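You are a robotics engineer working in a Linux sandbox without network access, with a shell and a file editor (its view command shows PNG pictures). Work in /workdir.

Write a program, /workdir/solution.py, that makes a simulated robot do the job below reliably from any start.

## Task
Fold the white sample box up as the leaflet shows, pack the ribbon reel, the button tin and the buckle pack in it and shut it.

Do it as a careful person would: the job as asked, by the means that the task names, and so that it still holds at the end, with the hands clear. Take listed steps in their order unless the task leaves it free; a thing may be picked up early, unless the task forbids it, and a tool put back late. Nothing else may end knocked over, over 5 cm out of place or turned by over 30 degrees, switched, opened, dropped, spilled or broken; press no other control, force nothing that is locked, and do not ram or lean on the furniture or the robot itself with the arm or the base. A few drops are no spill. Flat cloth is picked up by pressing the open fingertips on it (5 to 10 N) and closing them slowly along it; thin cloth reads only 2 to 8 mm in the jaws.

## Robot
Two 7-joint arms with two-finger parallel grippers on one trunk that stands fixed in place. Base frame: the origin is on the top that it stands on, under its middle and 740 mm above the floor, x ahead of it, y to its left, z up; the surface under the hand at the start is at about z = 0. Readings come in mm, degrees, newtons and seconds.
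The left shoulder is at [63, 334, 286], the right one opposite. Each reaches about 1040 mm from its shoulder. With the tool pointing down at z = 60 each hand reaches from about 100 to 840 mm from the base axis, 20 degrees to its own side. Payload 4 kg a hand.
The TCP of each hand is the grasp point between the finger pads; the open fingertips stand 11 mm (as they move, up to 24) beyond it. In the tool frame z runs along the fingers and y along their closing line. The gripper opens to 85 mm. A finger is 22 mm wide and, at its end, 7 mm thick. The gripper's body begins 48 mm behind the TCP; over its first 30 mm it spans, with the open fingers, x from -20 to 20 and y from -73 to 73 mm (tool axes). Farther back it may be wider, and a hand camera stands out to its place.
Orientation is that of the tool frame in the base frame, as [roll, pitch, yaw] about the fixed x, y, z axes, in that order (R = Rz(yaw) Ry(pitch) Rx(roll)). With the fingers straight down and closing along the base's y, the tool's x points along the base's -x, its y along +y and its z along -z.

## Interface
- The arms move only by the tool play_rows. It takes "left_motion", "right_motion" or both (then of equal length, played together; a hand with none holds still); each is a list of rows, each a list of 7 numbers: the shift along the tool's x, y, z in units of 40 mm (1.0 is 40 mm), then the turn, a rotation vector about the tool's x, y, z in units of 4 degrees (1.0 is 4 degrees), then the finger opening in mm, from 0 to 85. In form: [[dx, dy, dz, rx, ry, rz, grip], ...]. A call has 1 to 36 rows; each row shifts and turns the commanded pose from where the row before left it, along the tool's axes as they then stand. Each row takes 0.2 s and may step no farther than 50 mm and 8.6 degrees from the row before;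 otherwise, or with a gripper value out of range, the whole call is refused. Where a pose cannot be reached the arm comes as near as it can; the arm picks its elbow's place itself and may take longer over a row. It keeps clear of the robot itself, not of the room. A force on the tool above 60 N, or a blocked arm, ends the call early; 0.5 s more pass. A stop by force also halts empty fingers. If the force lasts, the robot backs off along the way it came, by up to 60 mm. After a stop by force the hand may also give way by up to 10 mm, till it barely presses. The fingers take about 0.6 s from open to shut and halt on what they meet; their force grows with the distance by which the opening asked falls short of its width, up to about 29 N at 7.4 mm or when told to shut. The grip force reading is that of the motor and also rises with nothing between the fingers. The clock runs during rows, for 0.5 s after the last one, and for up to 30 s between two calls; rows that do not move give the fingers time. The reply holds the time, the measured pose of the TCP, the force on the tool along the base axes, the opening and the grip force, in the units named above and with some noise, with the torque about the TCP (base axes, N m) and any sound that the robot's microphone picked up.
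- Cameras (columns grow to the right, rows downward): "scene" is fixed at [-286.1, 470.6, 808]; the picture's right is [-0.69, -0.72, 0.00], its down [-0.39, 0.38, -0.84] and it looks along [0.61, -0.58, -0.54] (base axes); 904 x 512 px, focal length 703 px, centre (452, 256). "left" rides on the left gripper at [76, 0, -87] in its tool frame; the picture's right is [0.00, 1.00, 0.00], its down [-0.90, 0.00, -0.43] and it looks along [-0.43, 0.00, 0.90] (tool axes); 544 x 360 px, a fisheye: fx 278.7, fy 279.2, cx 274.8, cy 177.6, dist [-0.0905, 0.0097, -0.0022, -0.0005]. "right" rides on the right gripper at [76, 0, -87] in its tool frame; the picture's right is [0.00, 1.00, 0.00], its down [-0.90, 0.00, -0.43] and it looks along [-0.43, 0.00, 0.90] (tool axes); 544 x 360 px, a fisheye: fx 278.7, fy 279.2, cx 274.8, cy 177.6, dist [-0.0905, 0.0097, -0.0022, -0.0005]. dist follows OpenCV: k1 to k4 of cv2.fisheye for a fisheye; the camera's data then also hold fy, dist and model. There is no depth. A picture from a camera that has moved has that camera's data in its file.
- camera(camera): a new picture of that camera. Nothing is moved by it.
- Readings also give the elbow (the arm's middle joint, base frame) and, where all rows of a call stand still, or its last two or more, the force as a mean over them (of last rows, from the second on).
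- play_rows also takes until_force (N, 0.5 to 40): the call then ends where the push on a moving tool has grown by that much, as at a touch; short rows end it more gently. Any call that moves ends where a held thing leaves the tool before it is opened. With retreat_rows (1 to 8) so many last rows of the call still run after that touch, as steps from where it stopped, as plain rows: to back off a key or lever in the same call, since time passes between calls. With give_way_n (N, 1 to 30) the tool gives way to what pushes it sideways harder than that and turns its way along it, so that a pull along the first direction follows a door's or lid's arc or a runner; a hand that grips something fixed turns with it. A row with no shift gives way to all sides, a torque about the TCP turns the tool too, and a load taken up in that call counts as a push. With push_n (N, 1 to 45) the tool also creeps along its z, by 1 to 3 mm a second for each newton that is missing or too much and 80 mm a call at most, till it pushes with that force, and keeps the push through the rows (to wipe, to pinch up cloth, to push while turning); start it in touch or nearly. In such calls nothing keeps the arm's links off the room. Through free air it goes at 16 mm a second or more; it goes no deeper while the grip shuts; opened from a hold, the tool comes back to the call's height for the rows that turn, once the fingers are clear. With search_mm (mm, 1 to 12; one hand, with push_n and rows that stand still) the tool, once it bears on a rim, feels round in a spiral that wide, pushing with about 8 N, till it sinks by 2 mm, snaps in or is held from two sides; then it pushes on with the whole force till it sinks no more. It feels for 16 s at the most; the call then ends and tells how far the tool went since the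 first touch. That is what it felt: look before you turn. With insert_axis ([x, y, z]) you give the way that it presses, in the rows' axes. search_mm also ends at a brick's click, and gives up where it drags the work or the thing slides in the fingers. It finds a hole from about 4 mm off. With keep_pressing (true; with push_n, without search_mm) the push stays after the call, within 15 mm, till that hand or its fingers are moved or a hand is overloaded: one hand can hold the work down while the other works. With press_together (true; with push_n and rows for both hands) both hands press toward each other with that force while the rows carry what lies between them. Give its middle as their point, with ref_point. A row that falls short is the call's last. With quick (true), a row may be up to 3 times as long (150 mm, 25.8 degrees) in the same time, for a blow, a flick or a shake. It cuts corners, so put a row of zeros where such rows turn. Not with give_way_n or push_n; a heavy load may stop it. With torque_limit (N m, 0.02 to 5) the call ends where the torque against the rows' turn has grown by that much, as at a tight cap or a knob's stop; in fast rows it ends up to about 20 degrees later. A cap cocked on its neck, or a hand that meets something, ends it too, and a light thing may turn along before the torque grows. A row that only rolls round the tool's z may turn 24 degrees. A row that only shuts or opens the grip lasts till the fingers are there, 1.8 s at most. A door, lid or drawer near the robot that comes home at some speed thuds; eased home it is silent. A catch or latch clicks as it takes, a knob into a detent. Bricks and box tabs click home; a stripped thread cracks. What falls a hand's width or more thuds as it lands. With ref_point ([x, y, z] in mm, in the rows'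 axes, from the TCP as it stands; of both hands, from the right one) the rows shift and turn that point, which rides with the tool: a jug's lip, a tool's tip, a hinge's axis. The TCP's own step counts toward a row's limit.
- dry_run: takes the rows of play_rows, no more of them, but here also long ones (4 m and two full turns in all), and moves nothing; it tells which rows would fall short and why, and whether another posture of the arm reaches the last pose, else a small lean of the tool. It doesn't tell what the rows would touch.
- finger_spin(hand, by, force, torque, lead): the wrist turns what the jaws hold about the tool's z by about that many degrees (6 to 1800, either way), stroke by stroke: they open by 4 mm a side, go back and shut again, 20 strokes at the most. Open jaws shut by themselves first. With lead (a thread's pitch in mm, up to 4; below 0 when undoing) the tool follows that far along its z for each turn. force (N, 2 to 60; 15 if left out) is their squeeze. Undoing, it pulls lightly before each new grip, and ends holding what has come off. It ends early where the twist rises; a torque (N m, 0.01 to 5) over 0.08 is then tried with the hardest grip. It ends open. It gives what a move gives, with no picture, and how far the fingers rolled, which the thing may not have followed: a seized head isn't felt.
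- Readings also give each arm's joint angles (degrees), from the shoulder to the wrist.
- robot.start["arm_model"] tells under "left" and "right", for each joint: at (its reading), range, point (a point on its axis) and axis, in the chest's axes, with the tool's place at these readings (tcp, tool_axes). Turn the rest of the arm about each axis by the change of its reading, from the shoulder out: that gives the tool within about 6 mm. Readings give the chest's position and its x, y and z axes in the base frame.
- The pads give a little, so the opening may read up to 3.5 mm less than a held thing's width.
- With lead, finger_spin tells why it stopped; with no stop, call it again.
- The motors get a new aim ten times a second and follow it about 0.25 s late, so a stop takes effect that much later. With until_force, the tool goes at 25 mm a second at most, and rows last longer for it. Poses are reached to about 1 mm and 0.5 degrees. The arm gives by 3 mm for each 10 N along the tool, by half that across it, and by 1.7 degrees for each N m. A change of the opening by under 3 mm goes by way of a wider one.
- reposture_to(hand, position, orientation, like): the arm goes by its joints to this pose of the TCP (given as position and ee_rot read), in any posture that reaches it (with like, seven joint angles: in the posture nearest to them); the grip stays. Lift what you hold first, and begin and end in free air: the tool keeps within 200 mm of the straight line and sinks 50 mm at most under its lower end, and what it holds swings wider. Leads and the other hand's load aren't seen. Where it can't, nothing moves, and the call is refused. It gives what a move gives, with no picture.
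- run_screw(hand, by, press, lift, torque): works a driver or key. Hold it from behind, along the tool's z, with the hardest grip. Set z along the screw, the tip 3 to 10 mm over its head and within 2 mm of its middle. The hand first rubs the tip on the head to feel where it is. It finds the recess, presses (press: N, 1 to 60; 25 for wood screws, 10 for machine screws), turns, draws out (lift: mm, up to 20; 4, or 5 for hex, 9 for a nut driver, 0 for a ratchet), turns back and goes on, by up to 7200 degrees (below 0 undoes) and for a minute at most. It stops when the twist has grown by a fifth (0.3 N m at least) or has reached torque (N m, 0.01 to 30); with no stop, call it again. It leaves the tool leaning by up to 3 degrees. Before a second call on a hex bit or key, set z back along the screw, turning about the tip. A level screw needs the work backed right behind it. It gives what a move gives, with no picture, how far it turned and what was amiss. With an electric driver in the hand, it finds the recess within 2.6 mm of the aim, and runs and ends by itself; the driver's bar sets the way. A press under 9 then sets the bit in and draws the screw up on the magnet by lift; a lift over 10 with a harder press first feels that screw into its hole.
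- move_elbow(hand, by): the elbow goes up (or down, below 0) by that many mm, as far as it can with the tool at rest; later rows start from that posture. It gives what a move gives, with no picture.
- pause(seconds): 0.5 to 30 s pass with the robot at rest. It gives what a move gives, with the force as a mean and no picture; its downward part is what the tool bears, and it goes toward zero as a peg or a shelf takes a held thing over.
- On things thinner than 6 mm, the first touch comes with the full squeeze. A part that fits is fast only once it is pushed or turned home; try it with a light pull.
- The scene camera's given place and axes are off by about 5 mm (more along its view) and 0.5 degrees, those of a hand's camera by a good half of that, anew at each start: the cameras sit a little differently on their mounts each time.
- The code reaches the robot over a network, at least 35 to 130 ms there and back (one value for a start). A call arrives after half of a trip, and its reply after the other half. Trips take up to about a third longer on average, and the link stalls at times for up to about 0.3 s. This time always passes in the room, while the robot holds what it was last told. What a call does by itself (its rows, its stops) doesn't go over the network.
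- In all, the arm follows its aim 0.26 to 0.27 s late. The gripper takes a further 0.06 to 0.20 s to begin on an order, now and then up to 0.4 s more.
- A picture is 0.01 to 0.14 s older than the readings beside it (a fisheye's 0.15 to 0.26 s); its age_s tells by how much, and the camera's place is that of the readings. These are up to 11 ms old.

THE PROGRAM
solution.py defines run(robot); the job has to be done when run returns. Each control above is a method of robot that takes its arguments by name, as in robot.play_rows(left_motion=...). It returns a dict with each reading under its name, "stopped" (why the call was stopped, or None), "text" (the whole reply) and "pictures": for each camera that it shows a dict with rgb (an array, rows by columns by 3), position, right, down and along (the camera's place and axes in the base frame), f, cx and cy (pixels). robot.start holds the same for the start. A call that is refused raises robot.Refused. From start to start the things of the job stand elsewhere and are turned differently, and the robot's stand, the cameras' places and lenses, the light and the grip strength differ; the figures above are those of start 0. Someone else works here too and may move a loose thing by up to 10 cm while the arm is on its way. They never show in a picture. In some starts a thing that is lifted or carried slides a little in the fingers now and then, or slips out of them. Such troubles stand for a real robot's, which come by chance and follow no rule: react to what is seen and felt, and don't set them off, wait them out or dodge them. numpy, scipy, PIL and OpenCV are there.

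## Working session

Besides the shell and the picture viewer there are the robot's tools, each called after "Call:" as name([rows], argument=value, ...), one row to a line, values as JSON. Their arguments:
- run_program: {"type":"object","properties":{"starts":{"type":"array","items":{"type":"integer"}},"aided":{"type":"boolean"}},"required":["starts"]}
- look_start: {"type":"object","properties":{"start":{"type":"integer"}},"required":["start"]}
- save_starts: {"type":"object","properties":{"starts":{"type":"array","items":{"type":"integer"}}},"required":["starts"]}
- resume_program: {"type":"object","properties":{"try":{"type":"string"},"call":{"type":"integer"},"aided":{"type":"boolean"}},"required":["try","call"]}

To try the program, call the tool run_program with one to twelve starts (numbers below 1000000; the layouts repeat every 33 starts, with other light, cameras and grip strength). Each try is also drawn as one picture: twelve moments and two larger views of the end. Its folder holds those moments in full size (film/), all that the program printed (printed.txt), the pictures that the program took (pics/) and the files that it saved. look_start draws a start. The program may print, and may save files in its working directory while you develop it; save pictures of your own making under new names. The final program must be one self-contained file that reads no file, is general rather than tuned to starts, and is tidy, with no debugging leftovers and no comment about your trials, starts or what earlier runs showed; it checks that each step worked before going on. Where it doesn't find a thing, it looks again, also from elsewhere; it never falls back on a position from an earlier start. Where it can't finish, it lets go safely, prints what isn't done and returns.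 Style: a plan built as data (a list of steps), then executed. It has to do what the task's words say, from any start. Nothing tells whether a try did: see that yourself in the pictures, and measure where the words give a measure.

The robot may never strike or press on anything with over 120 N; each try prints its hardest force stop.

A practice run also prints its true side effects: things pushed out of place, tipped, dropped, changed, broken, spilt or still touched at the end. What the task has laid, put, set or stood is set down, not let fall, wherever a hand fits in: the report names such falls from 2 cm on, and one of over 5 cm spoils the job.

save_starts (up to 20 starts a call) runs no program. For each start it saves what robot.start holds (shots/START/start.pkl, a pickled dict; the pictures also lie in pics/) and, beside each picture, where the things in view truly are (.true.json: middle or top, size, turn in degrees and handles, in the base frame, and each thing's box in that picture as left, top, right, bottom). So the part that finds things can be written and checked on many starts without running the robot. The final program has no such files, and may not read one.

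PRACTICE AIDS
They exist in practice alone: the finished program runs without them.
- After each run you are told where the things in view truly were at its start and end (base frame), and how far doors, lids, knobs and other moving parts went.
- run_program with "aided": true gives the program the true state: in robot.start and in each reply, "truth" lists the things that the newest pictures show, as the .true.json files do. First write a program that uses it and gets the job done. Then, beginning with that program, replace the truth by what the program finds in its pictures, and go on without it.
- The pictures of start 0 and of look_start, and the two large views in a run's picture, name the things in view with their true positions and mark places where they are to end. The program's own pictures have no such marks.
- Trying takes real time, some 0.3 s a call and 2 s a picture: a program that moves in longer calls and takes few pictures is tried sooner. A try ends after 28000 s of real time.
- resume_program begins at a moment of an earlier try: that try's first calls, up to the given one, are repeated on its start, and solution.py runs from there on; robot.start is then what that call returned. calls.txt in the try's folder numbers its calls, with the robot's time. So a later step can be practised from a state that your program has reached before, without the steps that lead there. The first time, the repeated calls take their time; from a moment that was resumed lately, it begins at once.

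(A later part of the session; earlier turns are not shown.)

```bash
cd /workdir/dev; cat f_job.py
```

```text
# ---------------------------------------------------------------- the job

class Moved(Exception):
    """Something is not where it was; the step has to be thought over."""


def posed(frame, run, by=np.zeros(3)):
    """Poses of a frame that lies on the table, in the base frame."""
    return [(place(frame, p) + by, spin(frame[2]) @ R, gap) for p, R, gap in run]


def way_start(frame, way):
    return posed(frame, [way.start])[0]


class Job:
    def __init__(self, robot):
        self.arms, self.sight, self.room = Arms(robot), Sight(), None
        self.angles, self.loose, self.packed = {}, {}, {}
        self.held, self.placed = None, False

    @property
    def box(self):
        return self.sight.box

    def run_of(self, way, *names, by=np.zeros(3)):
        return posed(self.box, [pose for name in names for pose in way.runs[name]], by)

    def toward(self, direction):
        return spin(self.box[2]) @ direction

    def obstacles(self, but=None):
        """Points of the card and of the trimmings that lie about."""
        return np.vstack([place(self.box, card_points(self.angles))]
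                         + [thing_points(name, *where) for name, where in self.loose.items() if name != but])

    # ------------------------------------------------------------ looking

    def views(self, cameras=CAMERAS):
        time.sleep(0.4)
        return [View(camera, self.arms.picture(camera), self.arms.balls()) for camera in cameras]

    def look_round(self, radius, height, rolls):
        """Views from high up, all round each hand."""
        arms, views = self.arms, []
        for hand in HANDS:
            here = arms.chart(hand)
            up = np.r_[here[:2], max(here[2], 690), here[3:]]
            arms.play(hand, arms.thin_out(hand, [here, up, vec(here[0], radius, height, 0, 0, here[5])]))
        for hand in HANDS:
            for roll in rolls if arms.chart(hand)[5] < 0 else rolls[::-1]:
                arms.play(hand, arms.thin_out(hand, [arms.chart(hand), np.r_[arms.chart(hand)[:5], roll]]))
                views += self.views([hand])
        return views + self.views(["scene"])

    def survey(self):
        """Finds the table and what is on it."""
        sight, views = self.sight, []
        for look in ((380, 750, (-120, 0, 120)), (420, 690, (-160, -60, 60, 160))):
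            views += self.look_round(*look)
            sight.learn_table_colour(views)
            table, table_score = sight.find_table(views)
            blank, blank_score = sight.find_blank(views, table)
            sight.expect_box(blank, 10)
            sight.fit(views)
            leaflet, leaflet_score = sight.find_leaflet(views, table)
            things = {name: sight.find_thing(views, name, table, 750, BOARD_HEIGHT) for name in THINGS}
            if table_score > 0.25 and min(blank_score, leaflet_score) > 0.6 and min(s for _, s in things.values()) > 0.35:
                break
        else:
            raise Trouble("the box, the leaflet or a trimming is not to be seen")
        table[2] += 180 * (cos(leaflet[2] - table[2]) < 0)
        board, _ = sight.find_board(views, np.mean([pose for pose, _ in things.values()], 0))
        self.room = Room(table, leaflet, board, sight.find_clutter(views, table, leaflet, board))
        self.loose = {name: (pose, BOARD_HEIGHT) for name, (pose, _) in things.items()}

    def fit(self, views, doubt, angles):
        """Fits the box to the views; tells whether it fits well."""
        self.sight.expect_box(self.box, doubt)
        for name, angle in {**self.angles, **angles}.items():
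            self.sight.expect_angle(name, angle, 12 if angle < 0 else 4)
        share, count = self.sight.fit(views)
        return share > 0.5 and count > 40

    def locate(self, doubt=4, angles={}):
        """Measures where the box is from where the hands are, and gives the views."""
        before, views = self.box, self.views()
        if not self.fit(views, doubt, angles):
            self.sight.expect_box(before, doubt)
            self.sight.search(views, 120 if not self.held else 30)
            if not self.fit(views, 5, angles):
                self.sight.expect_box(before, doubt)
                raise Trouble("the box is not to be seen as it should be")
        return views

    def confirm(self, doubt=4):
        """Looks at the box once more before a hand goes down to it."""
        before = self.box
        self.locate(doubt)
        if np.linalg.norm((self.box - before) * vec(1, 1, 4)) > 18:
            raise Moved

    def check(self, step, undone):
        """Looks whether the card stands as the step should leave it, and not at the undone angles."""
        before, views = self.box, self.views()
        if self.sight.favours(views, step.result, undone) < -0.15:
            raise Trouble(f"the {step.name} has not stayed where it should")
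        if not self.fit(views, 4, step.result):
            self.sight.expect_box(before, 4)

    def overview(self, middle):
        """Views of a place from both hands, held high over it as far as they get there."""
        self.let_go()
        views = []
        for hand in HANDS:
            self.park(hand, facing=middle)
            views += self.views([hand])
        return views + self.views(["scene"])

    def find_box(self):
        for _ in range(2):
            views = self.overview(self.box)
            before = self.box
            if self.fit(views, 8, {}):
                return
            self.sight.expect_box(before, 8)
            self.sight.search(views, 120)
            if self.fit(views, 5, {}):
                return
        self.sight.expect_box(before, 8)

    def find_thing(self, name, views, span):
        """Measures anew where a trimming lies, on the board or beside it; tells whether it was seen."""
        pose, base = self.loose[name]
        for _ in range(2):
            pose, score = self.sight.find_thing(views, name, pose, span, base)
            assumed, base = base, self.ground_at(pose)
            if score < 0.35 or base == assumed:
                break
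        if score >= 0.35:
            self.loose[name] = pose, base
        return score >= 0.35

    def ground_at(self, pose):
        point = pose * vec(1, 1, 0)
        if oblong_distance(BOARD, unplace(self.room.board, point)) < 0:
            return BOARD_HEIGHT
        return CARD if oblong_distance(PANELS["floor"][3], unplace(self.box, point)) < 0 else 0.0

    # ------------------------------------------------------------ getting about

    def go(self, hand, p, R, gap, margin=22):
        """Brings a hand to a pose through free air."""
        arms = self.arms
        route = arms.route(hand, p, R, gap, self.room, self.obstacles(arms.carried), margin)
        if route is None and not (self.held and self.held[0] != hand):
            self.park(other(hand), arm_balls(hand, [(p, R, gap)]))
            route = arms.route(hand, p, R, gap, self.room, self.obstacles(arms.carried), margin)
        if route is None:
            raise Trouble(f"there is no free path for the {hand} hand")
        if arms.play(hand, [(*pose, gap) for pose in route]):
            raise Trouble(f"the {hand} hand was stopped on its way")
        arms.reach(hand, p, R, 3)

    def hover(self, hand, pose, up=90, margin=22):
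        """Brings a hand as far above a pose as it gets with ease, for its camera to look."""
        p, R, gap = pose
        others = self.arms.centres(other(hand))
        ways = [Way((up - h) / 25, at=[(p + h * Z, R, gap)]) for h in np.linspace(0, up, 4)]
        free = [way.start for _, way, balls in rate(hand, ways, np.zeros(3), self.room)
                if ball_gap(balls, ARM_RADII, others, ARM_RADII)[0] > 25]
        self.go(hand, *(free[0] if free else pose), margin)

    def park(self, hand, keep_off=np.zeros((0, 3)), facing=None):
        """Takes a hand up, out of the way of the other arm and of these balls, or to where it sees a place."""
        arms = self.arms
        here = arms.chart(hand)
        rolls = [np.clip(here[5], -120, 120)] if facing is None else (-135, -45, 45, 135)
        C = np.array(list(product(range(-160, 161, 10), (300, 380, 460, 540), (610, 700), [0], [0], rolls)))
        P, R = from_chart(hand, C)
        joints, elbow, _ = posture(hand, P, R)
        balls = arm_centres(hand, hand_centres(P, R, arms.gap[hand]), elbow)
        others = np.vstack([arms.centres(other(hand))[0], keep_off.reshape(-1, 3)])
        cost = (np.linalg.norm((C - here) * CHART_SCALE, axis=1) / 200 + shortfall(joints, 30)
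                + shortfall(self.room.clearance(balls) - 25, 40) + 3 * shortfall(ball_gap(balls, ARM_RADII, others, ARM_RADII) - 30, 110))
        if facing is not None:
            cost += np.linalg.norm((P - 170 * R[:, :, 0] - facing)[:, :2], axis=1) / 25 + arms.random.uniform(0, 3, len(C))
        for i in np.argsort(cost)[:8]:
            route = np.isfinite(cost[i]) and arms.route(hand, P[i], R[i], arms.gap[hand], self.room, self.obstacles())
            if route:
                arms.play(hand, route)
                return

    def make_room(self, hand, poses, also=np.zeros((0, 3))):
        """Parks the other hand if it is where this one has to go, or where the box will pass."""
        balls, others = arm_balls(hand, poses), self.arms.centres(other(hand))
        if ball_gap(others, ARM_RADII, balls, ARM_RADII)[0] < 60 or len(also) and ball_gap(others, ARM_RADII, also, [0])[0] < 40:
            self.park(other(hand), balls)

    def let_go(self):
        """The pressing hand aims well below the table, so it rises straight until it is free."""
        if self.held:
            hand, self.held = self.held[0], None
            p, R = self.arms.pose(hand)
            self.arms.shift(hand, 38 * Z)
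            self.arms.play(hand, [(p - 45 * R[:, 2], R)])

    def come_down(self, hand, way):
        """Puts the shut fingers on the card."""
        self.hover(hand, way_start(self.box, way), 60)
        self.confirm()
        above, (p, R, _) = self.run_of(way, "down")
        self.arms.play(hand, [above])
        self.arms.reach(hand, p + 12 * Z, R, 1.5)
        if not self.arms.touch(hand, -20 * Z) or abs(self.arms.pose(hand)[0][2] - p[2]) > 6:
            raise Trouble("the card is not felt where it should be")
        self.held = hand, way

    def hold(self, hand, way, force):
        """Presses the card down and keeps it so."""
        arms = self.arms
        if self.held == (hand, way):
            return
        self.let_go()
        self.make_room(hand, self.run_of(way, "down"))
        self.come_down(hand, way)
        for force in (force, 0.75 * force, 0.55 * force):
            blocked = arms.stay(hand, 4, push=-force * Z, keep_pressing=True)
            for _ in range(3):
                aside = arms.force(hand) * vec(1, 1, 0)
                if not blocked and np.linalg.norm(aside) > 2.5:
                    blocked = arms.shift(hand, 0.6 * aside, push=-force * Z, keep_pressing=True)
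            if not blocked:
                return
        raise Trouble("the box can't be held down")

    def begin(self, step, force=38):
        """Picks the hands and a way, holds the box down and brings the working hand to the way's start."""
        _, hand, way, hold = choose(step, self.box, self.room, self.held)
        self.hold(other(hand), hold, force)
        self.hover(hand, way_start(self.box, way))
        self.confirm()
        self.arms.play(hand, [way_start(self.box, way)])
        return hand, way

    # ------------------------------------------------------------ sliding the box

    def slide(self, legs):
        arms = self.arms
        self.let_go()
        for hand, grip, path in legs:
            swept = place_each(path, raised(self.angles)[::5]).reshape(-1, 3)
            self.make_room(hand, [posed(pose, grip.runs["down"])[k] for pose in path for k in (0, 1)], swept)
            if grip.start[2] == 0:
                self.drag(hand, grip, path)
                return
            self.hover(hand, way_start(self.box, grip))
            self.confirm()
            above, at = self.run_of(grip, "down")
            arms.reach(hand, *above[:2], 1.5)
            if arms.play(hand, [at], until_force=5):
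                raise Trouble("the fingers don't get round the wall")
            if not 0.8 < arms.close(hand) < 16:
                raise Trouble("the wall is not in the fingers")
            fading = np.clip(1 - np.arange(len(path)) / min(4, len(path) - 1), 0, 1)
            path = path + fading[:, None] * (self.box - path[0])
            for part in np.array_split(path[1:], len(path) // 12 + 1):
                poses = [(*posed(pose, grip.runs["down"])[1][:2], 0) for pose in part]
                stopped = arms.play(hand, poses)
                p, R = arms.pose(hand)
                yaw = part[-1, 2] + wrap(bearing((R @ grip.R[-1].T)[:, 0]) - part[-1, 2])
                self.sight.expect_box(p * vec(1, 1, 0) - spin(yaw) @ grip.P[-1] * vec(1, 1, 0) + yaw * Z, 5)
                if stopped or np.linalg.norm(arms.force(hand)[:2]) > 10:
                    raise Trouble("the box catches on something")
            arms.set_gap(hand, 30)
            arms.shift(hand, 60 * Z)
            self.locate(6)

    def drag(self, hand, grip, path):
        """Moves the flat blank by pressing on it; it follows the finger by about three quarters."""
        self.come_down(hand, grip)
        self.arms.stay(hand, 3, push=-22 * Z)
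        for move in np.diff(path, axis=0):
            self.arms.shift(hand, move / 0.77, step=10, push=-22 * Z)
        self.let_go()
        self.sight.expect_box(self.box + path[-1] - path[0], 10)
        self.find_box()

    def next_step(self, todo):
        """The easiest of the steps that are due; where none is easy, the box is slid to a better place."""
        for step in todo:
            if step.action == "pack" and not step.ways:
                self.plan_packing(step, todo)
        for _ in range(4):
            due = [step for step in todo if step.stage == todo[0].stage]
            costs = [choose(step, self.box, self.room, self.held)[0] + 2 * step.troubles for step in due]
            step, walls = due[int(np.argmin(costs))], bool(wall_ways(self.angles))
            cost = min(costs) - 2 * step.troubles
            if walls and not self.placed:
                cost = max(choose(later, self.box, self.room, roughly=True)[0] for later in todo)
            self.placed = walls
            if cost < (5 if walls else 8):
                return step
            legs = best_slide(todo, self.box, self.angles, self.room, self.arms.random)
            if legs:
                self.slide(legs)
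            elif np.isfinite(min(costs)):
                return step
        raise Trouble("the hands can't get at the box")

    # ------------------------------------------------------------ folding

    def lift_edge(self, hand, way, inward, force=14):
        """Presses a fingertip against a flat panel's edge and carries it up by friction."""
        arms, inward = self.arms, self.toward(inward)
        arms.reach(hand, *self.run_of(way, "near")[-1][:2])
        arms.touch(hand, -7 * Z, 2)
        arms.shift(hand, 12 * inward - 1.2 * Z, step=5)
        for _ in range(4):
            felt = arms.force(hand)
            missing = force + felt @ inward
            if missing < 2.5:
                break
            arms.shift(hand, min(missing / 2, 5) * inward + np.clip(felt[2] - 4, -3, 6) / 3.3 * Z)
        off = arms.pose(hand)[0] - self.run_of(way, "lift")[0][0]
        arms.play(hand, self.run_of(way, "lift", by=off + 1.5 * Z)[1:])
        if np.linalg.norm(arms.force(hand)) < 2.5:
            arms.shift(hand, 25 * Z - 20 * inward)
            raise Trouble("the card's edge slipped off the finger")
        self.sight.expect_box(self.box + np.clip(off @ inward - 1.5, -3, 3) * inward, 3)

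    def fold(self, step):
        """Bends a panel well past upright and keeps it there until its crease has set."""
        arms = self.arms
        hand, way = self.begin(step)
        self.lift_edge(hand, way, -PANELS[step.name][2])
        arms.play(hand, self.run_of(way, "over"))
        arms.play(hand, self.run_of(way, "over")[-1:])
        arms.pause(4)
        arms.play(hand, self.run_of(way, "away"))
        self.check(step, dict.fromkeys(step.result, 0) | {step.name: 20})

    def tuck_in(self, step):
        arms = self.arms
        hand, way = self.begin(step)
        arms.play(hand, self.run_of(way, "near", "sweep"))
        arms.pause(3)
        arms.play(hand, self.run_of(way, "away"))
        self.check(step, {step.name: -20})

    def roll_and_lock(self, step):
        """Rolls the front wall over the ears and pinches it till its tabs click into the floor."""
        arms = self.arms
        hand, way = self.begin(step)
        self.lift_edge(hand, way, Y)
        arms.play(hand, self.run_of(way, "under", "up"))
        if arms.play(hand, self.run_of(way, "over"), until_force=20):
            raise Trouble("the inner wall does not go down")
        arms.play(hand, self.run_of(way, "pinch"))
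        for _ in range(3):
            if arms.reply[hand + "_finger_gap"] > 12:
                arms.shift(hand, self.toward(vec(0, -4, 2)))
        arms.set_gap(hand, 30)
        arms.shift(hand, 60 * Z)
        arms.play(hand, self.run_of(way, "top") * 3)
        arms.touch(hand, -15 * Z, 3)
        arms.stay(hand, 8, push=-22 * Z)
        arms.shift(hand, 50 * Z)
        self.check(step, dict(front=45, top=45, inner=45))

    def swing_up(self, step):
        """Bends the lid's creases a little, so that a finger can get behind it."""
        arms = self.arms
        hand, way = self.begin(step, 22)
        arms.play(hand, self.run_of(way, "near"))
        arms.play(hand, self.run_of(way, "grip") * 2)
        if not 0.8 < arms.close(hand) < 8:
            raise Trouble("the lid's flap is not in the fingers")
        arms.play(hand, self.run_of(way, "swing"))
        arms.pause(3)
        arms.set_gap(hand, 60)
        arms.play(hand, self.run_of(way, "away"))
        self.check(step, dict(back=0, lid=0))

    def stand_up(self, step):
        """Pushes the back wall up against the ears."""
        arms = self.arms
        hand, way = self.begin(step, 20)
        arms.play(hand, self.run_of(way, "near", "up"))
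        arms.pause(3)
        arms.play(hand, self.run_of(way, "away"))
        self.check(step, dict(back=11, lid=8))

    def shut(self, step):
        """One hand pushes the lid over near its hinge; the other one bends the flap in behind the front wall."""
        arms = self.arms
        hand, way = self.begin(step, 20)
        helper, guide = self.held
        arms.play(hand, self.run_of(way, "near", "up", "over"))
        self.let_go()
        arms.play(helper, self.run_of(guide, "ready"))
        arms.play(hand, self.run_of(way, "lower"))
        arms.play(helper, self.run_of(guide, "guide"))
        for pose in self.run_of(way, "tuck"):
            arms.play(hand, [pose], until_force=10)
        arms.shift(helper, self.toward(vec(0, -50, 20)))
        for pose in self.run_of(way, "home"):
            arms.play(hand, [pose], until_force=10)
        arms.shift(hand, 40 * Z)
        self.locate(10, step.result)
        self.make_room(hand, self.run_of(way, "front"))
        p, R, _ = self.run_of(way, "front")[0]
        arms.play(hand, [(p + 40 * Z, R)])
        arms.touch(hand, -46 * Z, 2)
        proud = arms.pose(hand)[0][2] - p[2]
        arms.shift(hand, 50 * Z)
        if proud > 4:
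            raise Trouble("the lid has not gone home")

    # ------------------------------------------------------------ packing

    def plan_packing(self, step, todo):
        """The ways to pack a thing, with the box and the other things as they will be by then."""
        earlier = [s for s in todo if s.stage < step.stage]
        angles = self.angles | {name: a for s in earlier for name, a in s.result.items()}
        packed = self.packed | {s.name: np.r_[SLOTS[s.name][:2], 90] for s in earlier if s.name in SLOTS}
        card = np.vstack([raised(angles)] + [thing_points(name, pose, CARD) for name, pose in packed.items()])
        around = [thing_points(name, *where) for name, where in self.loose.items() if name != step.name and name not in packed]
        around = np.vstack([*around, place(self.box, raised(self.angles)) if not earlier else [-1000 * Z]])
        step.ways = carry_ways(step.name, *self.loose[step.name], around, card, self.room)

    def pick_up(self, hand, name, pick):
        """Gives the thing's width in the fingers."""
        arms = self.arms
        before = self.loose[name][0]
        self.make_room(hand, posed(before, pick.runs["down"]))
        self.hover(hand, way_start(before, pick), 30)
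        if not self.find_thing(name, self.views([hand]), 40):
            self.seek(name)
            raise Moved
        pose = self.loose[name][0]
        pose[2] = before[2] + (pose[2] - before[2] + 90) % 180 - 90
        if np.linalg.norm((pose - before) * vec(1, 1, 1.5)) > 15:
            raise Moved
        above, (p, R, _) = posed(pose, pick.runs["down"])
        arms.play(hand, [above])
        arms.reach(hand, p + 28 * Z, R)
        if arms.play(hand, [(p, R)], until_force=4) and arms.pose(hand)[0][2] > p[2] + 4:
            raise Trouble(f"the fingers don't get round the {name}")
        width = arms.close(hand)
        if min(abs(2 * THINGS[name].max(0) - 1.5 - width)) > 5:
            raise Trouble(f"the {name} is not in the fingers")
        arms.carried = name
        arms.shift(hand, 75 * Z, step=25)
        return width

    def seek(self, name):
        """Looks for a thing from higher up, in ever wider bounds."""
        for span in (150, 400, 800):
            if self.find_thing(name, self.overview(self.loose[name][0]), span):
                return
        raise Trouble(f"the {name} is not to be seen")

    def pack(self, step):
        arms, name = self.arms, step.name
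        self.let_go()
        _, hand, way, _ = choose(step, self.box, self.room)
        step.ways = ()
        width = self.pick_up(hand, name, way.pick)

        def still_held():
            if arms.reply[hand + "_finger_gap"] < width - 12:
                arms.carried = None
                self.loose[name] = arms.pose(hand)[0] * vec(1, 1, 0), 0.0
                self.seek(name)
                raise Trouble(f"the {name} slipped from the fingers")
        still_held()
        self.make_room(hand, self.run_of(way, "down"))
        try:
            self.hover(hand, (*way_start(self.box, way)[:2], 0.0), 30, 40)
        finally:
            still_held()
        self.locate()
        above, (p, R, gap) = self.run_of(way, "down")
        arms.play(hand, [above[:2]])
        arms.reach(hand, p + 22 * Z, R, 1.5)
        arms.touch(hand, -30 * Z, 2)
        still_held()
        arms.set_gap(hand, gap + 2)
        arms.carried = None
        arms.shift(hand, 90 * Z, step=25)
        self.loose[name] = np.r_[place(self.box, SLOTS[name])[:2], self.box[2] + 90], CARD
        if not self.find_thing(name, self.views([hand]), 60):
            self.seek(name)
        pose, base = self.loose[name]
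        if base != CARD:
            raise Trouble(f"the {name} is not in the box")
        self.packed[name] = np.r_[unplace(self.box, pose * vec(1, 1, 0))[:2], pose[2] - self.box[2]]
        del self.loose[name]

    # ------------------------------------------------------------ the whole

    def release(self):
        """Sets down what a hand carries, and takes both hands off the box."""
        arms = self.arms
        for hand in HANDS:
            if self.held and self.held[0] == hand:
                continue
            if arms.gap[hand] == 0 and arms.reply[hand + "_finger_gap"] > 0.8:
                if arms.carried:
                    arms.touch(hand, -arms.pose(hand)[0][2] * Z, 2)
                    self.loose[arms.carried] = arms.pose(hand)[0] * vec(1, 1, 0), self.ground_at(arms.pose(hand)[0])
                arms.set_gap(hand, min(arms.reply[hand + "_finger_gap"] + 20, 85))
            arms.shift(hand, np.clip(110 - arms.pose(hand)[0][2], 0, 80) * Z)
        arms.carried = None
        self.let_go()

    def work_through(self, todo):
        """Takes the steps off the list as they get done."""
        self.survey()
        setbacks = 0
        while todo:
            step = todo[0]
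            try:
                step = self.next_step(todo)
                getattr(self, step.action)(step)
                self.angles.update(step.result)
                todo.remove(step)
            except (Moved, Trouble) as trouble:
                setbacks += 1
                step.troubles += isinstance(trouble, Trouble)
                if step.troubles > 5 or setbacks > 30:
                    raise Trouble(str(trouble) or "things keep moving")
                self.release()
                self.find_box()


def run(robot):
    job, todo = Job(robot), make_plan()
    try:
        job.work_through(todo)
    except (Trouble, robot.Refused) as trouble:
        print(f"Stopped: {trouble}.  Not done: {', '.join(map(str, todo))}.")
    else:
        print("The box is folded, packed and shut.")
    if job.room:
        job.release()
        for hand in HANDS:
            job.park(hand)
```

```bash
cd /workdir/dev; cat d_sight.py; cat z_dev.py; cat mk.sh; cat lg.sh; cat y9.py
```

```text
# ---------------------------------------------------------------- seeing

CAMERAS = HANDS + ("scene",)


class View:
    """A picture as planes of lightness and colour; what the robot itself hides is NaN in them."""

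    def __init__(self, camera, data, balls):
        self.camera = camera
        self.position = vec(*data["position"])
        self.axes = np.array([data[key] for key in ("right", "down", "along")])
        self.focal, self.centre = vec(data["f"], data.get("fy", data["f"])), vec(data["cx"], data["cy"])
        self.lens = data.get("dist")
        rgb = data["rgb"].astype(np.float32)
        red, green, blue = np.log(cv2.GaussianBlur(rgb, (0, 0), 1.2) + 4).transpose(2, 0, 1)
        self.light = np.log(cv2.GaussianBlur(rgb, (0, 0), 0.6).mean(2) + 4)
        self.green, self.warm, self.red = green - 0.58 * red - 0.42 * blue, red - blue, red - green
        self.plain = (np.maximum(red, green) < np.log(246)) & (self.light > np.log(60)) & (self.warm < 0.48)
        self.hidden = self.covered(balls)
        self.light[self.hidden] = np.nan

    def bent(self, angle):
        """How far from the middle, in focal lengths, a ray at this angle to the axis lands."""
        if self.lens is None:
            return np.tan(np.minimum(angle, 1.4))
        return angle * np.polyval([*self.lens[::-1], 1], np.minimum(angle, 1.3) ** 2)

    def covered(self, balls):
        height, width = self.light.shape
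        flat = (np.mgrid[1:height:3, 1:width:3][::-1].transpose(1, 2, 0) - self.centre) / self.focal
        angles = np.linspace(0, 1.3, 200)
        angle = np.interp(np.linalg.norm(flat, axis=2), self.bent(angles), angles)[..., None]
        rays = np.dstack([np.sin(angle) * unit(flat + 1e-9), np.cos(angle)]) @ self.axes
        to = balls[:, :3] - self.position
        grazing = (to ** 2).sum(1) - balls[:, 3] ** 2
        apart = grazing > 45 ** 2
        mask = (rays @ to[apart].T > np.sqrt(grazing[apart])).any(2) | (angle[..., 0] > 1.03)
        return cv2.resize(mask.astype(np.uint8), (width, height), interpolation=cv2.INTER_NEAREST) > 0

    def project(self, points, error=np.zeros(6)):
        """Pixels of points; error is the shift and turn of the camera on its mount."""
        q = ((points - self.position) @ self.axes.T - error[:3]) @ turn(error[3:])
        off_axis = np.hypot(q[..., :1], q[..., 1:2]) + 1e-9
        return self.centre + self.focal * q[..., :2] / off_axis * self.bent(np.arctan2(off_axis, q[..., 2:]))

    @staticmethod
    def read(plane, pixels):
        return cv2.remap(plane, pixels.astype(np.float32), None, cv2.INTER_LINEAR, borderValue=np.nan)


def mean_seen(values):
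    return np.nansum(values, 0) / np.maximum(np.isfinite(values).sum(0), 1)


def level_grid(middle, cells, step, z=0.0):
    """Points (x, y, 3) of a level square with so many cells each way from its middle."""
    grid = np.mgrid[-cells:cells + 1, -cells:cells + 1, :1][..., 0].transpose(1, 2, 0) * float(step)
    return grid + vec(middle[0], middle[1], z)


def match(evidence, points, weights, middle, span, yaws, step):
    """The pose within span of middle at which the weighted points gather the most evidence, and how much."""
    cells, rim = int(span / step), int(np.hypot(points[:, 0], points[:, 1]).max() / step) + 1
    scores = np.zeros((len(yaws), 2 * cells + 1, 2 * cells + 1))
    for z in np.unique(points[:, 2]):
        layer = evidence(level_grid(middle, cells + rim, step, z)).astype(np.float32)
        here = points[:, 2] == z
        for score, yaw in zip(scores, yaws):
            kernel = np.zeros((2 * rim + 1, 2 * rim + 1), np.float32)
            np.add.at(kernel, tuple(np.round(points[here] @ spin(yaw).T / step).astype(int).T[:2] + rim), weights[here])
            score += cv2.matchTemplate(layer, kernel, cv2.TM_CCORR)
    k, i, j = np.unravel_index(scores.argmax(), scores.shape)
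    return vec(middle[0] + (i - cells) * step, middle[1] + (j - cells) * step, yaws[k]), scores.max()


def pattern(outlines, band, step, z=0.0, depth=None):
    """Points in a flat shape (to some depth) that weigh 1 in all, and points round it that weigh -1."""
    grid = level_grid((0, 0), int((max(abs(o).max() for o in outlines) + band) / step) + 1, step, z)
    filled = ndimage.binary_closing(np.any([inside(o, grid) for o in outlines], 0))
    core = filled & (ndimage.distance_transform_edt(filled) * step <= (depth or np.inf))
    ring = ~filled & (ndimage.distance_transform_edt(~filled) * step <= band)
    return grid[core | ring], (core / core.sum() - ring / ring.sum())[core | ring]


THINGS = {"ribbon reel": disc(52), "button tin": disc(50), "buckle pack": oblong(42, 75)}
COLOURED = {"ribbon reel": [disc(43)], "button tin": [disc(50)],
            "buckle pack": [oblong(42, 20) + vec(0, y) for y in (-27.5, 27.5)]}
CREASES = [name for name in PANELS if name != "floor"]


def card_rim(step=7):
    """For each panel, points along its edge as cut and the direction out of the panel at each."""
    rims = {}
    for name, (*_, outline) in PANELS.items():
        corners = np.c_[outline, np.full(len(outline), CARD / 2)]
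        points, outward = [], []
        for a, b in zip(corners, np.roll(corners, -1, 0)):
            run = along(a, b, step)[1:-1]
            normal = np.cross(unit(b - a), Z)
            points += [*run]
            outward += [normal * np.sign(normal @ (a - corners.mean(0)))] * len(run)
        rims[name] = np.array(points), np.array(outward)
    tabs = rims["inner"][0]
    tabs[(tabs[:, 1] == INNER_END) & (abs(abs(tabs[:, 0]) - 53) < 18), 1] -= 2.8
    return rims


RIMS = card_rim()


class Sight:
    """Finds things in pictures.  It keeps an estimate, with its spread, of the box's pose, of the angles
    of its creases and of how each camera sits on its mount."""

    def __init__(self):
        self.state = np.zeros(3 + len(CREASES) + 6 * len(CAMERAS))
        self.spread = np.diag(np.r_[np.full(3 + len(CREASES), 0.2), [1.6, 1.6, 3.6, 0.2, 0.2, 0.25] * 2, 6, 6, 10, 0.6, 0.6, 0.6] ** 2)
        self.table_green = {}

    @property
    def box(self):
        return self.state[:3].copy()

    @property
    def angles(self):
        return dict(zip(CREASES, self.state[3:]))

    @staticmethod
    def mount(camera):
        return 3 + len(CREASES) + 6 * CAMERAS.index(camera) + np.arange(6)

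    def expect(self, index, value, doubt):
        self.state[index] = value
        self.spread[index, :] = self.spread[:, index] = 0
        self.spread[index, index] = np.square(doubt)

    def expect_box(self, pose, doubt):
        self.expect([0, 1, 2], pose, vec(doubt, doubt, doubt / 3))

    def expect_angle(self, name, angle, doubt):
        self.expect(3 + CREASES.index(name), angle, doubt)

    def learn_table_colour(self, views):
        """For each camera: the table is the greenest of the large, dull areas."""
        for camera in CAMERAS:
            green = np.concatenate([v.green[v.plain & ~v.hidden] for v in views if v.camera == camera])
            counts, edges = np.histogram(green, 200, (-0.1, 0.1))
            counts = ndimage.gaussian_filter1d(counts.astype(float), 2)
            peaks = np.flatnonzero((counts == ndimage.maximum_filter1d(counts, 9)) & (counts > 0.2 * counts.max()))
            self.table_green[camera] = edges[peaks[-1]]

    def plane(self, view, kind):
        """How much each pixel looks like a kind of thing."""
        tint = view.green - self.table_green[view.camera]
        table = view.plain & (abs(tint) < 0.014) & ~view.hidden
        usual = np.median(view.light[table]) if table.sum() > 2000 else 5.0
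        table &= view.light < usual + 0.27
        if kind == "table":
            value = table
        elif kind == "card":
            value = 1.0 * (~table & (view.light > usual + 0.05) & (view.warm < 0.42)) - table
        elif kind == "board":
            value = np.clip((usual - view.light) / 0.3, -0.5, 1) + np.clip(tint / 0.025, -1, 1)
            value[(abs(tint) > 0.07) | (view.warm > 0.48)] = 1
        elif kind == "ribbon reel":
            value = (view.red > 0.5) & (tint < -0.25) & (view.warm - view.red < 0.25)
        elif kind == "button tin":
            value = ndimage.binary_fill_holes((tint > 0.075) & (view.red < 0.03) & (abs(view.warm - 0.18) < 0.22))
        else:
            value = (view.warm < -0.1) & (tint < -0.03)
        return np.where(view.hidden, np.nan, value).astype(np.float32)

    def pixels(self, view, points):
        return view.project(points, self.state[self.mount(view.camera)])

    def silhouette(self, view, angles=()):
        """Where the box should be in a view, with some of its creases at other angles."""
        mask = np.zeros(view.light.shape, np.uint8)
        for name, (R, t) in panel_frames({**self.angles, **dict(angles)}).items():
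            border = self.pixels(view, place(self.box, BORDERS[name] @ R.T + t))
            cv2.fillPoly(mask, [np.round(border * 8).astype(np.int32)], 1, shift=3)
        return mask

    def evidence(self, views, kind, at_box=None):
        """A function that tells how much points of the room look like a kind of thing in these views;
        at_box is what the box's own pixels are to count as."""
        planes = [self.plane(view, kind) for view in views]
        for view, plane in zip(views, planes if at_box is not None else []):
            plane[cv2.dilate(self.silhouette(view), np.ones((7, 7), np.uint8)) > view.hidden] = at_box
        return lambda points: mean_seen(np.array([v.read(plane, self.pixels(v, points)) for v, plane in zip(views, planes)]))

    def find_table(self, views):
        """The table's pose, with y toward either long edge."""
        evidence = self.evidence(views, "table")
        pose, _ = match(evidence, *pattern([TABLE], 80, 16), (0, 0), 800, np.arange(0, 180, 2.0), 16)
        return match(evidence, *pattern([TABLE], 24, 6, depth=24), pose, 42, pose[2] + np.arange(-3, 3.1, 0.5), 6)

    def find_leaflet(self, views, table):
        """The pose of the middle of the leaflet's lower edge, with y the way that it leans."""
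        points, weights = pattern([oblong(LEAFLET_W, 264)], 33, 11)
        height = np.round((points[:, 1] + 132) / 33) / 9
        points = points[:, :1] * X + (height + 1 / 18)[:, None] * LEAFLET_TOP
        points[:, 2] = np.maximum(points[:, 2], 0)
        evidence = self.evidence(views, "card", -1)
        yaws = table[2] + np.r_[np.arange(-48, 49, 6), np.arange(132, 229, 6)]
        pose, _ = match(evidence, points, weights, table, 500, yaws, 12)
        return match(evidence, points, weights, pose, 25, pose[2] + np.arange(-6, 6.1, 1.5), 5)

    def find_blank(self, views, table):
        outlines = [panel[3] for panel in PANELS.values()]
        evidence = self.evidence(views, "card")
        pose, _ = match(evidence, *pattern(outlines, 24, 8, depth=40), table, 600, np.arange(0, 360, 4.0), 8)
        return match(evidence, *pattern(outlines, 12, 3, depth=12), pose, 24, pose[2] + np.arange(-4, 4.1), 3)

    def find_thing(self, views, name, middle, span, base):
        """The pose of a trimming that rests at the height base."""
        evidence, top, round_ = self.evidence(views, name), base + THING_HEIGHT, len(THINGS[name]) > 4
        yaws = [0.0] if round_ else np.arange(0, 180, 12.0)
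        pose, _ = match(evidence, *pattern(COLOURED[name], 20, 4, top), middle, span, yaws, 4)
        yaws = [0.0] if round_ else pose[2] + np.arange(-14, 15, 2)
        return match(evidence, *pattern(COLOURED[name], 8, 1, top - 6), pose, 14, yaws, 1)

    def find_board(self, views, middle):
        return match(self.evidence(views, "board"), *pattern([BOARD], 12, 3, BOARD_HEIGHT, 18), middle, 120,
                     np.arange(0, 180, 2.0), 3)

    def find_clutter(self, views, table, leaflet, board):
        """Points of the table that it is covered at, by other things than the box, the leaflet and the board."""
        grid = place(table, level_grid((0, 0), 125, 6))
        covered = self.evidence(views, "table")(grid) < 0.08
        known = (cKDTree(place(self.box, card_points({}))).query(grid)[0] < 20) | (oblong_distance(BOARD, unplace(board, grid)) < 15)
        known |= oblong_distance(oblong(LEAFLET_W, LEAFLET_HEEL[1]), unplace(leaflet, grid) - LEAFLET_HEEL / 2) < 30
        known |= np.min([segment_distance(grid, a, b) - r for a, b, r in POLE + FEET], 0) < 15
        covered &= ~known & (oblong_distance(TABLE, unplace(table, grid)) < 0)
        return grid[ndimage.binary_opening(covered, np.ones((7, 7)))]

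    def outline(self, view):
        """Where the box's outline should run in a view: a function of the state that gives its points in
        the box frame, and the direction out of the box at each, in the picture."""
        eye = unplace(self.box, view.position)
        faces, ends, owners = [], [], []
        for name, (R, t) in panel_frames(self.angles).items():
            rim, outward = RIMS[name]
            sight = rim - (eye - t) @ R
            face = rim - CARD / 2 * np.sign(sight[:, 2] * (sight * outward).sum(1))[:, None] * Z
            faces.append(face)
            ends.append(np.array([face, face + np.cross(outward, Z), face + outward]) @ R.T + t)
            owners += [name] * len(rim)
        at, ahead, out = self.pixels(view, place(self.box, np.concatenate(ends, 1)))
        normal = unit((ahead - at)[:, ::-1] * vec(1, -1) + 1e-9)
        normal *= np.sign((normal * (out - at)).sum(1))[:, None]
        beside = view.read(np.float32(self.silhouette(view)), at[:, None] + vec(-5, -3, 3.5, 6)[:, None] * normal[:, None])
        which = (beside[:, :2] > 0.5).all(1) & (beside[:, 2:] < 0.5).all(1)
        faces, owners = np.vstack(faces)[which], np.array(owners)[which]

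        def points(state):
            return np.vstack([faces[owners == name] @ R.T + t for name, (R, t) in panel_frames(dict(zip(CREASES, state[3:]))).items()])
        return points, normal[which]

    def search(self, views, span):
        """Moves the estimate, by up to span, to where the outline best parts card from table."""
        planes = [self.plane(view, "card") for view in views]
        for step in (span / 12, span / 40):
            offsets = np.mgrid[-12:13, -12:13, -6:7].reshape(3, -1).T * vec(step, step, step / 3)
            poses, score = self.box + offsets, np.zeros(len(offsets))
            for view, plane in zip(views, planes):
                points, normal = self.outline(view)
                if len(normal):
                    at = self.pixels(view, place_each(poses, points(self.state)[::3]))
                    across = (2 + 0.6 * step) * normal[::3]
                    score += np.nansum(view.read(plane, at - across) - view.read(plane, at + across), 1)
            self.expect_box(poses[score.argmax()], 1.5 * step)

    def favours(self, views, angles, rather_than):
        """From -1 to 1: how much better one set of angles than another explains the views."""
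        votes = []
        for view in views:
            sign = self.silhouette(view, angles).astype(int) - self.silhouette(view, rather_than)
            clear = cv2.erode(np.uint8(sign != 0), np.ones((5, 5), np.uint8)) > view.hidden
            votes.append((sign * self.plane(view, "card"))[clear])
        votes = np.concatenate(votes)
        return votes.sum() / (len(votes) + 200)

    def edges(self, view, reach):
        """Measures across the outline for the edge of the card.  Gives the offsets found, how they change
        with the state, and how many places were in view."""
        points, normal = self.outline(view)
        if not len(normal):
            return np.zeros(0), np.zeros((0, len(self.state))), 0

        def pixels(state):
            return view.project(place(state[:3], points(state)), state[self.mount(view.camera)])
        at = pixels(self.state)
        steps = np.arange(-reach - 2, reach + 2.1, 0.5)
        lines = np.exp(view.read(view.light, at[:, None] + steps[:, None] * normal[:, None]))
        seen = np.isfinite(lines).all(1)
        lines = np.nan_to_num(lines, nan=1.0)
        fall = (lines[:, :-4] - lines[:, 4:]) / lines.max(1, keepdims=True)
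        best = (fall * (1 - 0.5 * (steps[2:-2] / (reach + 1)) ** 2))[:, 2:-2].argmax(1) + 2
        near = best[:, None] + np.arange(-2, 3)
        peak = np.take_along_axis(fall, near, 1)
        _, slope, curve = np.polynomial.polynomial.polyfit(np.linspace(-1, 1, 5), peak.T, 2)
        summit = -slope / np.minimum(2 * curve, -1e-6)
        offset = steps[2:-2][best] + summit
        good = seen & (peak[:, 2] > 0.05) & (abs(summit) < 0.8) & (lines.min(1) > 55)
        slopes = np.zeros((len(at), len(self.state)))
        for i in np.r_[:3 + len(CREASES), self.mount(view.camera)]:
            slopes[:, i] = ((pixels(self.state + 0.1 * np.eye(len(self.state))[i]) - at) * normal).sum(1) / 0.1
        return offset[good], slopes[good], seen.sum()

    def fit(self, views):
        """Improves the estimate by the box's outline in these views.  Gives the share of the outline that
        agrees with it, and how many places of it were in view."""
        before, belief = self.state.copy(), np.linalg.inv(self.spread)
        for reach, scale in ((10, 4.0), (6, 2.0), (4, 1.0), (3, 0.7)):
            offsets, slopes, counts = zip(*[self.edges(view, reach) for view in views])
            offsets, slopes, change = np.concatenate(offsets), np.vstack(slopes), np.zeros(len(before))
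            for _ in range(6):
                misfit = offsets - slopes @ change
                weighted = slopes.T / (1 + (misfit / scale) ** 2) ** 2 / (2.5 * scale) ** 2
                knowledge = belief + weighted @ slopes
                change = np.linalg.solve(knowledge, weighted @ offsets + belief @ (before - self.state))
            self.state += change
        self.spread = np.linalg.inv(knowledge)
        return (abs(misfit) < 1.5).sum() / max(sum(counts), 1), sum(counts)


# ================================================================ development glue
import pickle, base64, traceback, sys
np.set_printoptions(precision=1, suppress=True, linewidth=220)
SHORT = {"front wall": "front", "wall top": "top", "inner wall": "inner", "back wall": "back", "lid flap": "flap",
         "left lid wing": "left wing", "right lid wing": "right wing", "": "box"}
LOG, LOOKS, DEV = open("log.txt", "w"), [], {}
def log(*a): print(*a, file=LOG, flush=True)
def abbr(n): return ''.join(w[0] for w in n.split()) if ' ' in n else n


class Spy:
    def __init__(self, robot, count=0):
        self.r, self.count, self.T, self.Refused, self.start, self.told, self.pics = robot, count, {}, robot.Refused, robot.start, {}, []
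        self.keep(robot.start)

    def keep(self, reply):
        self.seen = set()
        for t in reply.get("truth") or []:
            n = t["name"].replace("white sample box", "").strip()
            self.T[SHORT.get(n, n)] = t
            self.seen.add(SHORT.get(n, n))

    def true_box(self):
        b = self.T.get("box")
        return vec(*b["centre"][:2], b["yaw"]) if b else None

    def __getattr__(self, name):
        def call(**k):
            reply = getattr(self.r, name)(**k)
            self.count += 1
            self.keep(reply)
            if name == "camera":
                self.pics.append(self.count)
                return reply
            job = DEV["job"]; f = sys._getframe(1); names = []
            while f and len(names) < 3:
                if f.f_code.co_name not in ("play", "shift", "wrapped"): names.append(f.f_code.co_name)
                f = f.f_back
            s = f"  [{self.count} t{reply['clock']:.0f}] {'<'.join(names[:2])}"
            for hand in HANDS:
                if hand + "_motion" in k or name == "pause" and not (job.held and job.held[0] == hand):
                    F = vec(*reply.get(hand + "_mean force", reply[hand + "_contact_force"]))
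                    s += f" {hand[0].upper()}{unplace(job.box, vec(*reply[hand + '_position']))} F{F @ spin(job.box[2])} g{reply[hand + '_finger_gap']:.0f}"
            if job.held: s += f" H{reply[job.held[0] + '_contact_force'][2]:.0f}"
            if reply.get("heard"): s += f" HEARD {reply['heard']}"
            if reply.get("stopped"): s += " touch" if "as was asked" in reply["stopped"] else " STOP " + reply["stopped"][:110]
            for w in ("short", "could not", "can't"):
                if w in reply["text"]: i = reply["text"].index(w); s += " TEXT " + reply["text"][max(0, i - 60):i + 60].replace("\n", "|")
            ch = {n: t["now"] for n, t in self.T.items() if "now" in t and abs(t["now"] - self.told.get(n, 0)) > 1.5}
            self.told.update(ch)
            s += " | " + " ".join(f"{abbr(n)}={a:.0f}" for n, a in ch.items())
            if "box" in self.seen:
                b = self.true_box()
                if np.abs(b - self.told.get("_", 0)).max() > 2.5: s += f" box{b}"; self.told["_"] = b
                if self.T["box"]["tilt"] > 1: s += f" tilt{self.T['box']['tilt']}"
            log(s)
            return reply
        return call


def wrap_method(cls, name, before=None, after=None):
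    plain = getattr(cls, name)
    def wrapped(self, *a, **k):
        token = before(self, *a, **k) if before else None
        try:
            out = plain(self, *a, **k)
        except (Trouble, Moved) as e:
            if not getattr(e, "told", 0): e.told = 1; log(f"!! {name}: {type(e).__name__} {e}"); DEV["troubles"].append(f"{DEV['spy'].count}:{DEV.get('step')}:{str(e)[:40] or 'moved'}")
            raise
        if after: after(self, out, token, *a, **k)
        return out
    setattr(cls, name, wrapped)


def before_fit(sight, views):
    spy = DEV["spy"]
    LOOKS.append(dict(count=spy.count, calls=[v.call for v in views], cams=[v.camera for v in views], balls=[v.balls for v in views], state=sight.state.copy(), spread=sight.spread.copy(),
                      green=dict(sight.table_green), T=dict(spy.T), seen=set(spy.seen), step=DEV.get("step")))
    return sight.box
def after_fit(sight, out, old, views):
    spy = DEV["spy"]; b = spy.true_box(); s = f"  fit@{spy.count} share {out[0]:.2f} n{out[1]} moved{sight.box - old} sd{np.sqrt(np.diag(sight.spread)[:3])}"
    if b is not None and "box" in spy.seen:
        e = sight.box - b; e[2] = wrap(e[2]); s += f" ERR{e}"; DEV["err"].append(np.hypot(*e[:2]))
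        s += " " + " ".join(f"{abbr(n)}:{a:.0f}/{spy.T[n]['now']:.0f}" for n, a in sight.angles.items() if n in spy.seen and abs(a - spy.T[n]["now"]) > 6)
    log(s)
wrap_method(Sight, "fit", before_fit, after_fit)
wrap_method(Sight, "favours", None, lambda s, out, t, *a: log(f"  favours {out:.2f}"))
wrap_method(Sight, "search", lambda s, *a: s.box, lambda s, out, t, *a: log(f"  search moved {s.box - t}"))
def after_thing(s, out, t, views, name, *a):
    T = DEV["spy"].T.get(name)
    log(f"  find {name}@{DEV['spy'].count} {out[0]} score {out[1]:.2f}", T and f"true {T['centre']} yaw {T['yaw']} tilt {T['tilt']}")
wrap_method(Sight, "find_thing", None, after_thing)
def after_view(v, out, t, camera, data, balls): v.call, v.balls = DEV["spy"].count, balls
wrap_method(View, "__init__", None, after_view)
def before_step(job, step):
    DEV["step"] = abbr(step.name) + step.action[0]; log(f"== {step} at call {DEV['spy'].count}, box {job.box}")
for action in ("fold", "tuck_in", "roll_and_lock", "swing_up", "stand_up", "shut", "pack"): wrap_method(Job, action, before_step)
def before_slide(job, legs):
    DEV["step"] = "slide"; DEV["slides"] += 1; log("== slide", *[f"{h} {g.P[-1]} {p[0]}->{p[-1]} ({len(p)})" for h, g, p in legs])
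wrap_method(Job, "slide", before_slide)
def save_state(job, todo):
    spy = DEV["spy"]
    state = dict(count=spy.count, T=spy.T, sight=job.sight.__dict__, room=DEV["room"], angles=job.angles, loose=job.loose, packed=job.packed,
                 placed=job.placed, held=job.held and job.held[0], gap=job.arms.gap, todo=[str(s) for s in todo])
    pickle.dump(state, open(f"state{spy.count:04d}.pkl", "wb")); pickle.dump(LOOKS, open("looks.pkl", "wb"))
    if DEV.get("until") and DEV["until"](job, todo): raise SystemExit
wrap_method(Job, "next_step", save_state)
def keep_room(room, *a): DEV["room"] = a
wrap_method(Room, "__init__", keep_room)
final_run, plain_init, plain_survey, plain_plan = run, Job.__init__, Job.survey, make_plan


def run(robot):
    global make_plan
    state = pickle.loads(base64.b64decode(STATE)) if STATE else None
    spy = Spy(robot, state["count"] if state else 0)
    DEV.update(spy=spy, troubles=[], err=[0], slides=0)
    def init(job, robot):
        plain_init(job, robot); DEV["job"] = job
        if state:
            spy.T = {**state["T"], **spy.T}
            job.sight.__dict__.update(state["sight"]); job.room = Room(*state["room"]); job.arms.gap = state["gap"]
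            job.angles, job.loose, job.packed, job.placed = (state[k] for k in ("angles", "loose", "packed", "placed"))
            job.held = state["held"] and (state["held"], None)
            job.survey = lambda: None
    Job.__init__ = init
    if state: make_plan = lambda: [s for s in plain_plan() if str(s) in state["todo"]]
    try:
        final_run(spy)
    except SystemExit:
        pass
    except Exception:
        log(traceback.format_exc()); print(traceback.format_exc()[-500:])
    pickle.dump(LOOKS, open("looks.pkl", "wb"))
    print(f"calls {spy.count} t{DEV['job'].arms.reply['clock']:.0f} cpu{time.process_time():.0f} slides {DEV['slides']} maxerr {max(DEV['err']):.1f}", *DEV["troubles"][:8], sep="; ")
#!/bin/bash
# usage: mk.sh [final | state.pkl | -] [extra.py]
cd /workdir
cat dev/a_core.py dev/d_sight.py dev/b_ways.py dev/e_plan.py dev/f_job.py > solution.py
if [ "$1" != final ]; then { cat dev/z_dev.py; echo; if [ -f "$1" ]; then echo "STATE = '$(base64 -w0 $1)'"; else echo "STATE = None"; fi; [ -n "$2" ] && cat $2; } >> solution.py; fi
python3 -c "import ast;ast.parse(open('solution.py').read())" && (python3 -m pyflakes solution.py 2>/dev/null | head); wc -c solution.py
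#!/bin/bash
# lg.sh [run dir or ""] [grep pattern] [tail n]
d=${1:-$(ls -d /workdir/runs/* | tail -1)}; [ -d "$d" ] || d=$(ls -d /workdir/runs/*$1 | tail -1)
grep -E "${2:-.}" $d/log.txt | sed -E 's/<work_through//; s/roll_and_lock/roll/g; s/\[ +/[/g; s/ +/ /g; s/ t[0-9]+\]/]/; s/\. / /g; s/\.\]/]/g' | cut -c1-${W:-170} | tail -${3:-40}
def roll(job, step):
    arms = job.arms
    hand, way = job.begin(step)
    x = way.runs["near"][0][0][0]; roll = 90 if np.allclose(Finger(Y, 90, 4.5, 60).R, way.start[1]) else -90
    crease = vec(x, -HALF_D, CARD / 2)
    wide = Finger(Y, roll, 4.5, 60)
    R0 = -HALF_D - INNER_END
    way.runs["lift"] = [wide.at(crease + (R0 - np.interp(a, (0, 15, 58), (0, 1.5, 4))) * swung(-Y, a) - 1.5 * Z) for a in (0, 5, 10, 15, 20, 27, 35, 43, 51, 58)]
    def run(*points):
        return posed(job.box, [Finger(Y, roll, back, gap, foremost=True).at(vec(x, y, z)) for y, z, back, gap in points])
    plain = arms.play
    arms.play = lambda hand, poses, **k: any([plain(hand, [p], **k) for p in poses]) if len(poses) == 9 else plain(hand, poses, **k)
    job.lift_edge(hand, way, Y)
    arms.play = plain
    def rear(*points): return posed(job.box, [Finger(Y, roll, 4.5, gap).at(vec(x, y, z)) for y, z, gap in points])
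    for pose in rear((-122, 88, 60), (-102, 91, 60), (-82, 92, 50), (-64, 91, 40), (-52, 82, 30), (-45, 69, 24), (-42, 55, 20), (-42, 46, 20)):
        arms.play(hand, [pose])
    arms.pause(3)
    arms.play(hand, rear((-45, 69, 20), (-64, 93, 20), (-100, 115, 20)))
    arms.play(hand, run((-150, 115, 10, 50), (-135, 80, 10, 50), (-112, 84, 12, 50), (-94, 87, 15, 50)))
    for pose in run((-72, 86, 20, 50), (-58, 78, 20, 50), (-49, 68, 20, 50), (-45, 56, 20, 50), (-46, 46, 18, 46), (-50, 36, 14, 41), (-56, 26, 8, 34), (-60, 17, 3, 30), (-64, 10, 0, 26), (-70, 8, 0, 19), (-78, 8, 0, 10), (-83, 8, 0, 0)):
        arms.play(hand, [pose], until_force=25)
    arms.set_gap(hand, 30)
    arms.shift(hand, 70 * Z)
    raise SystemExit
Job.roll_and_lock = roll
```

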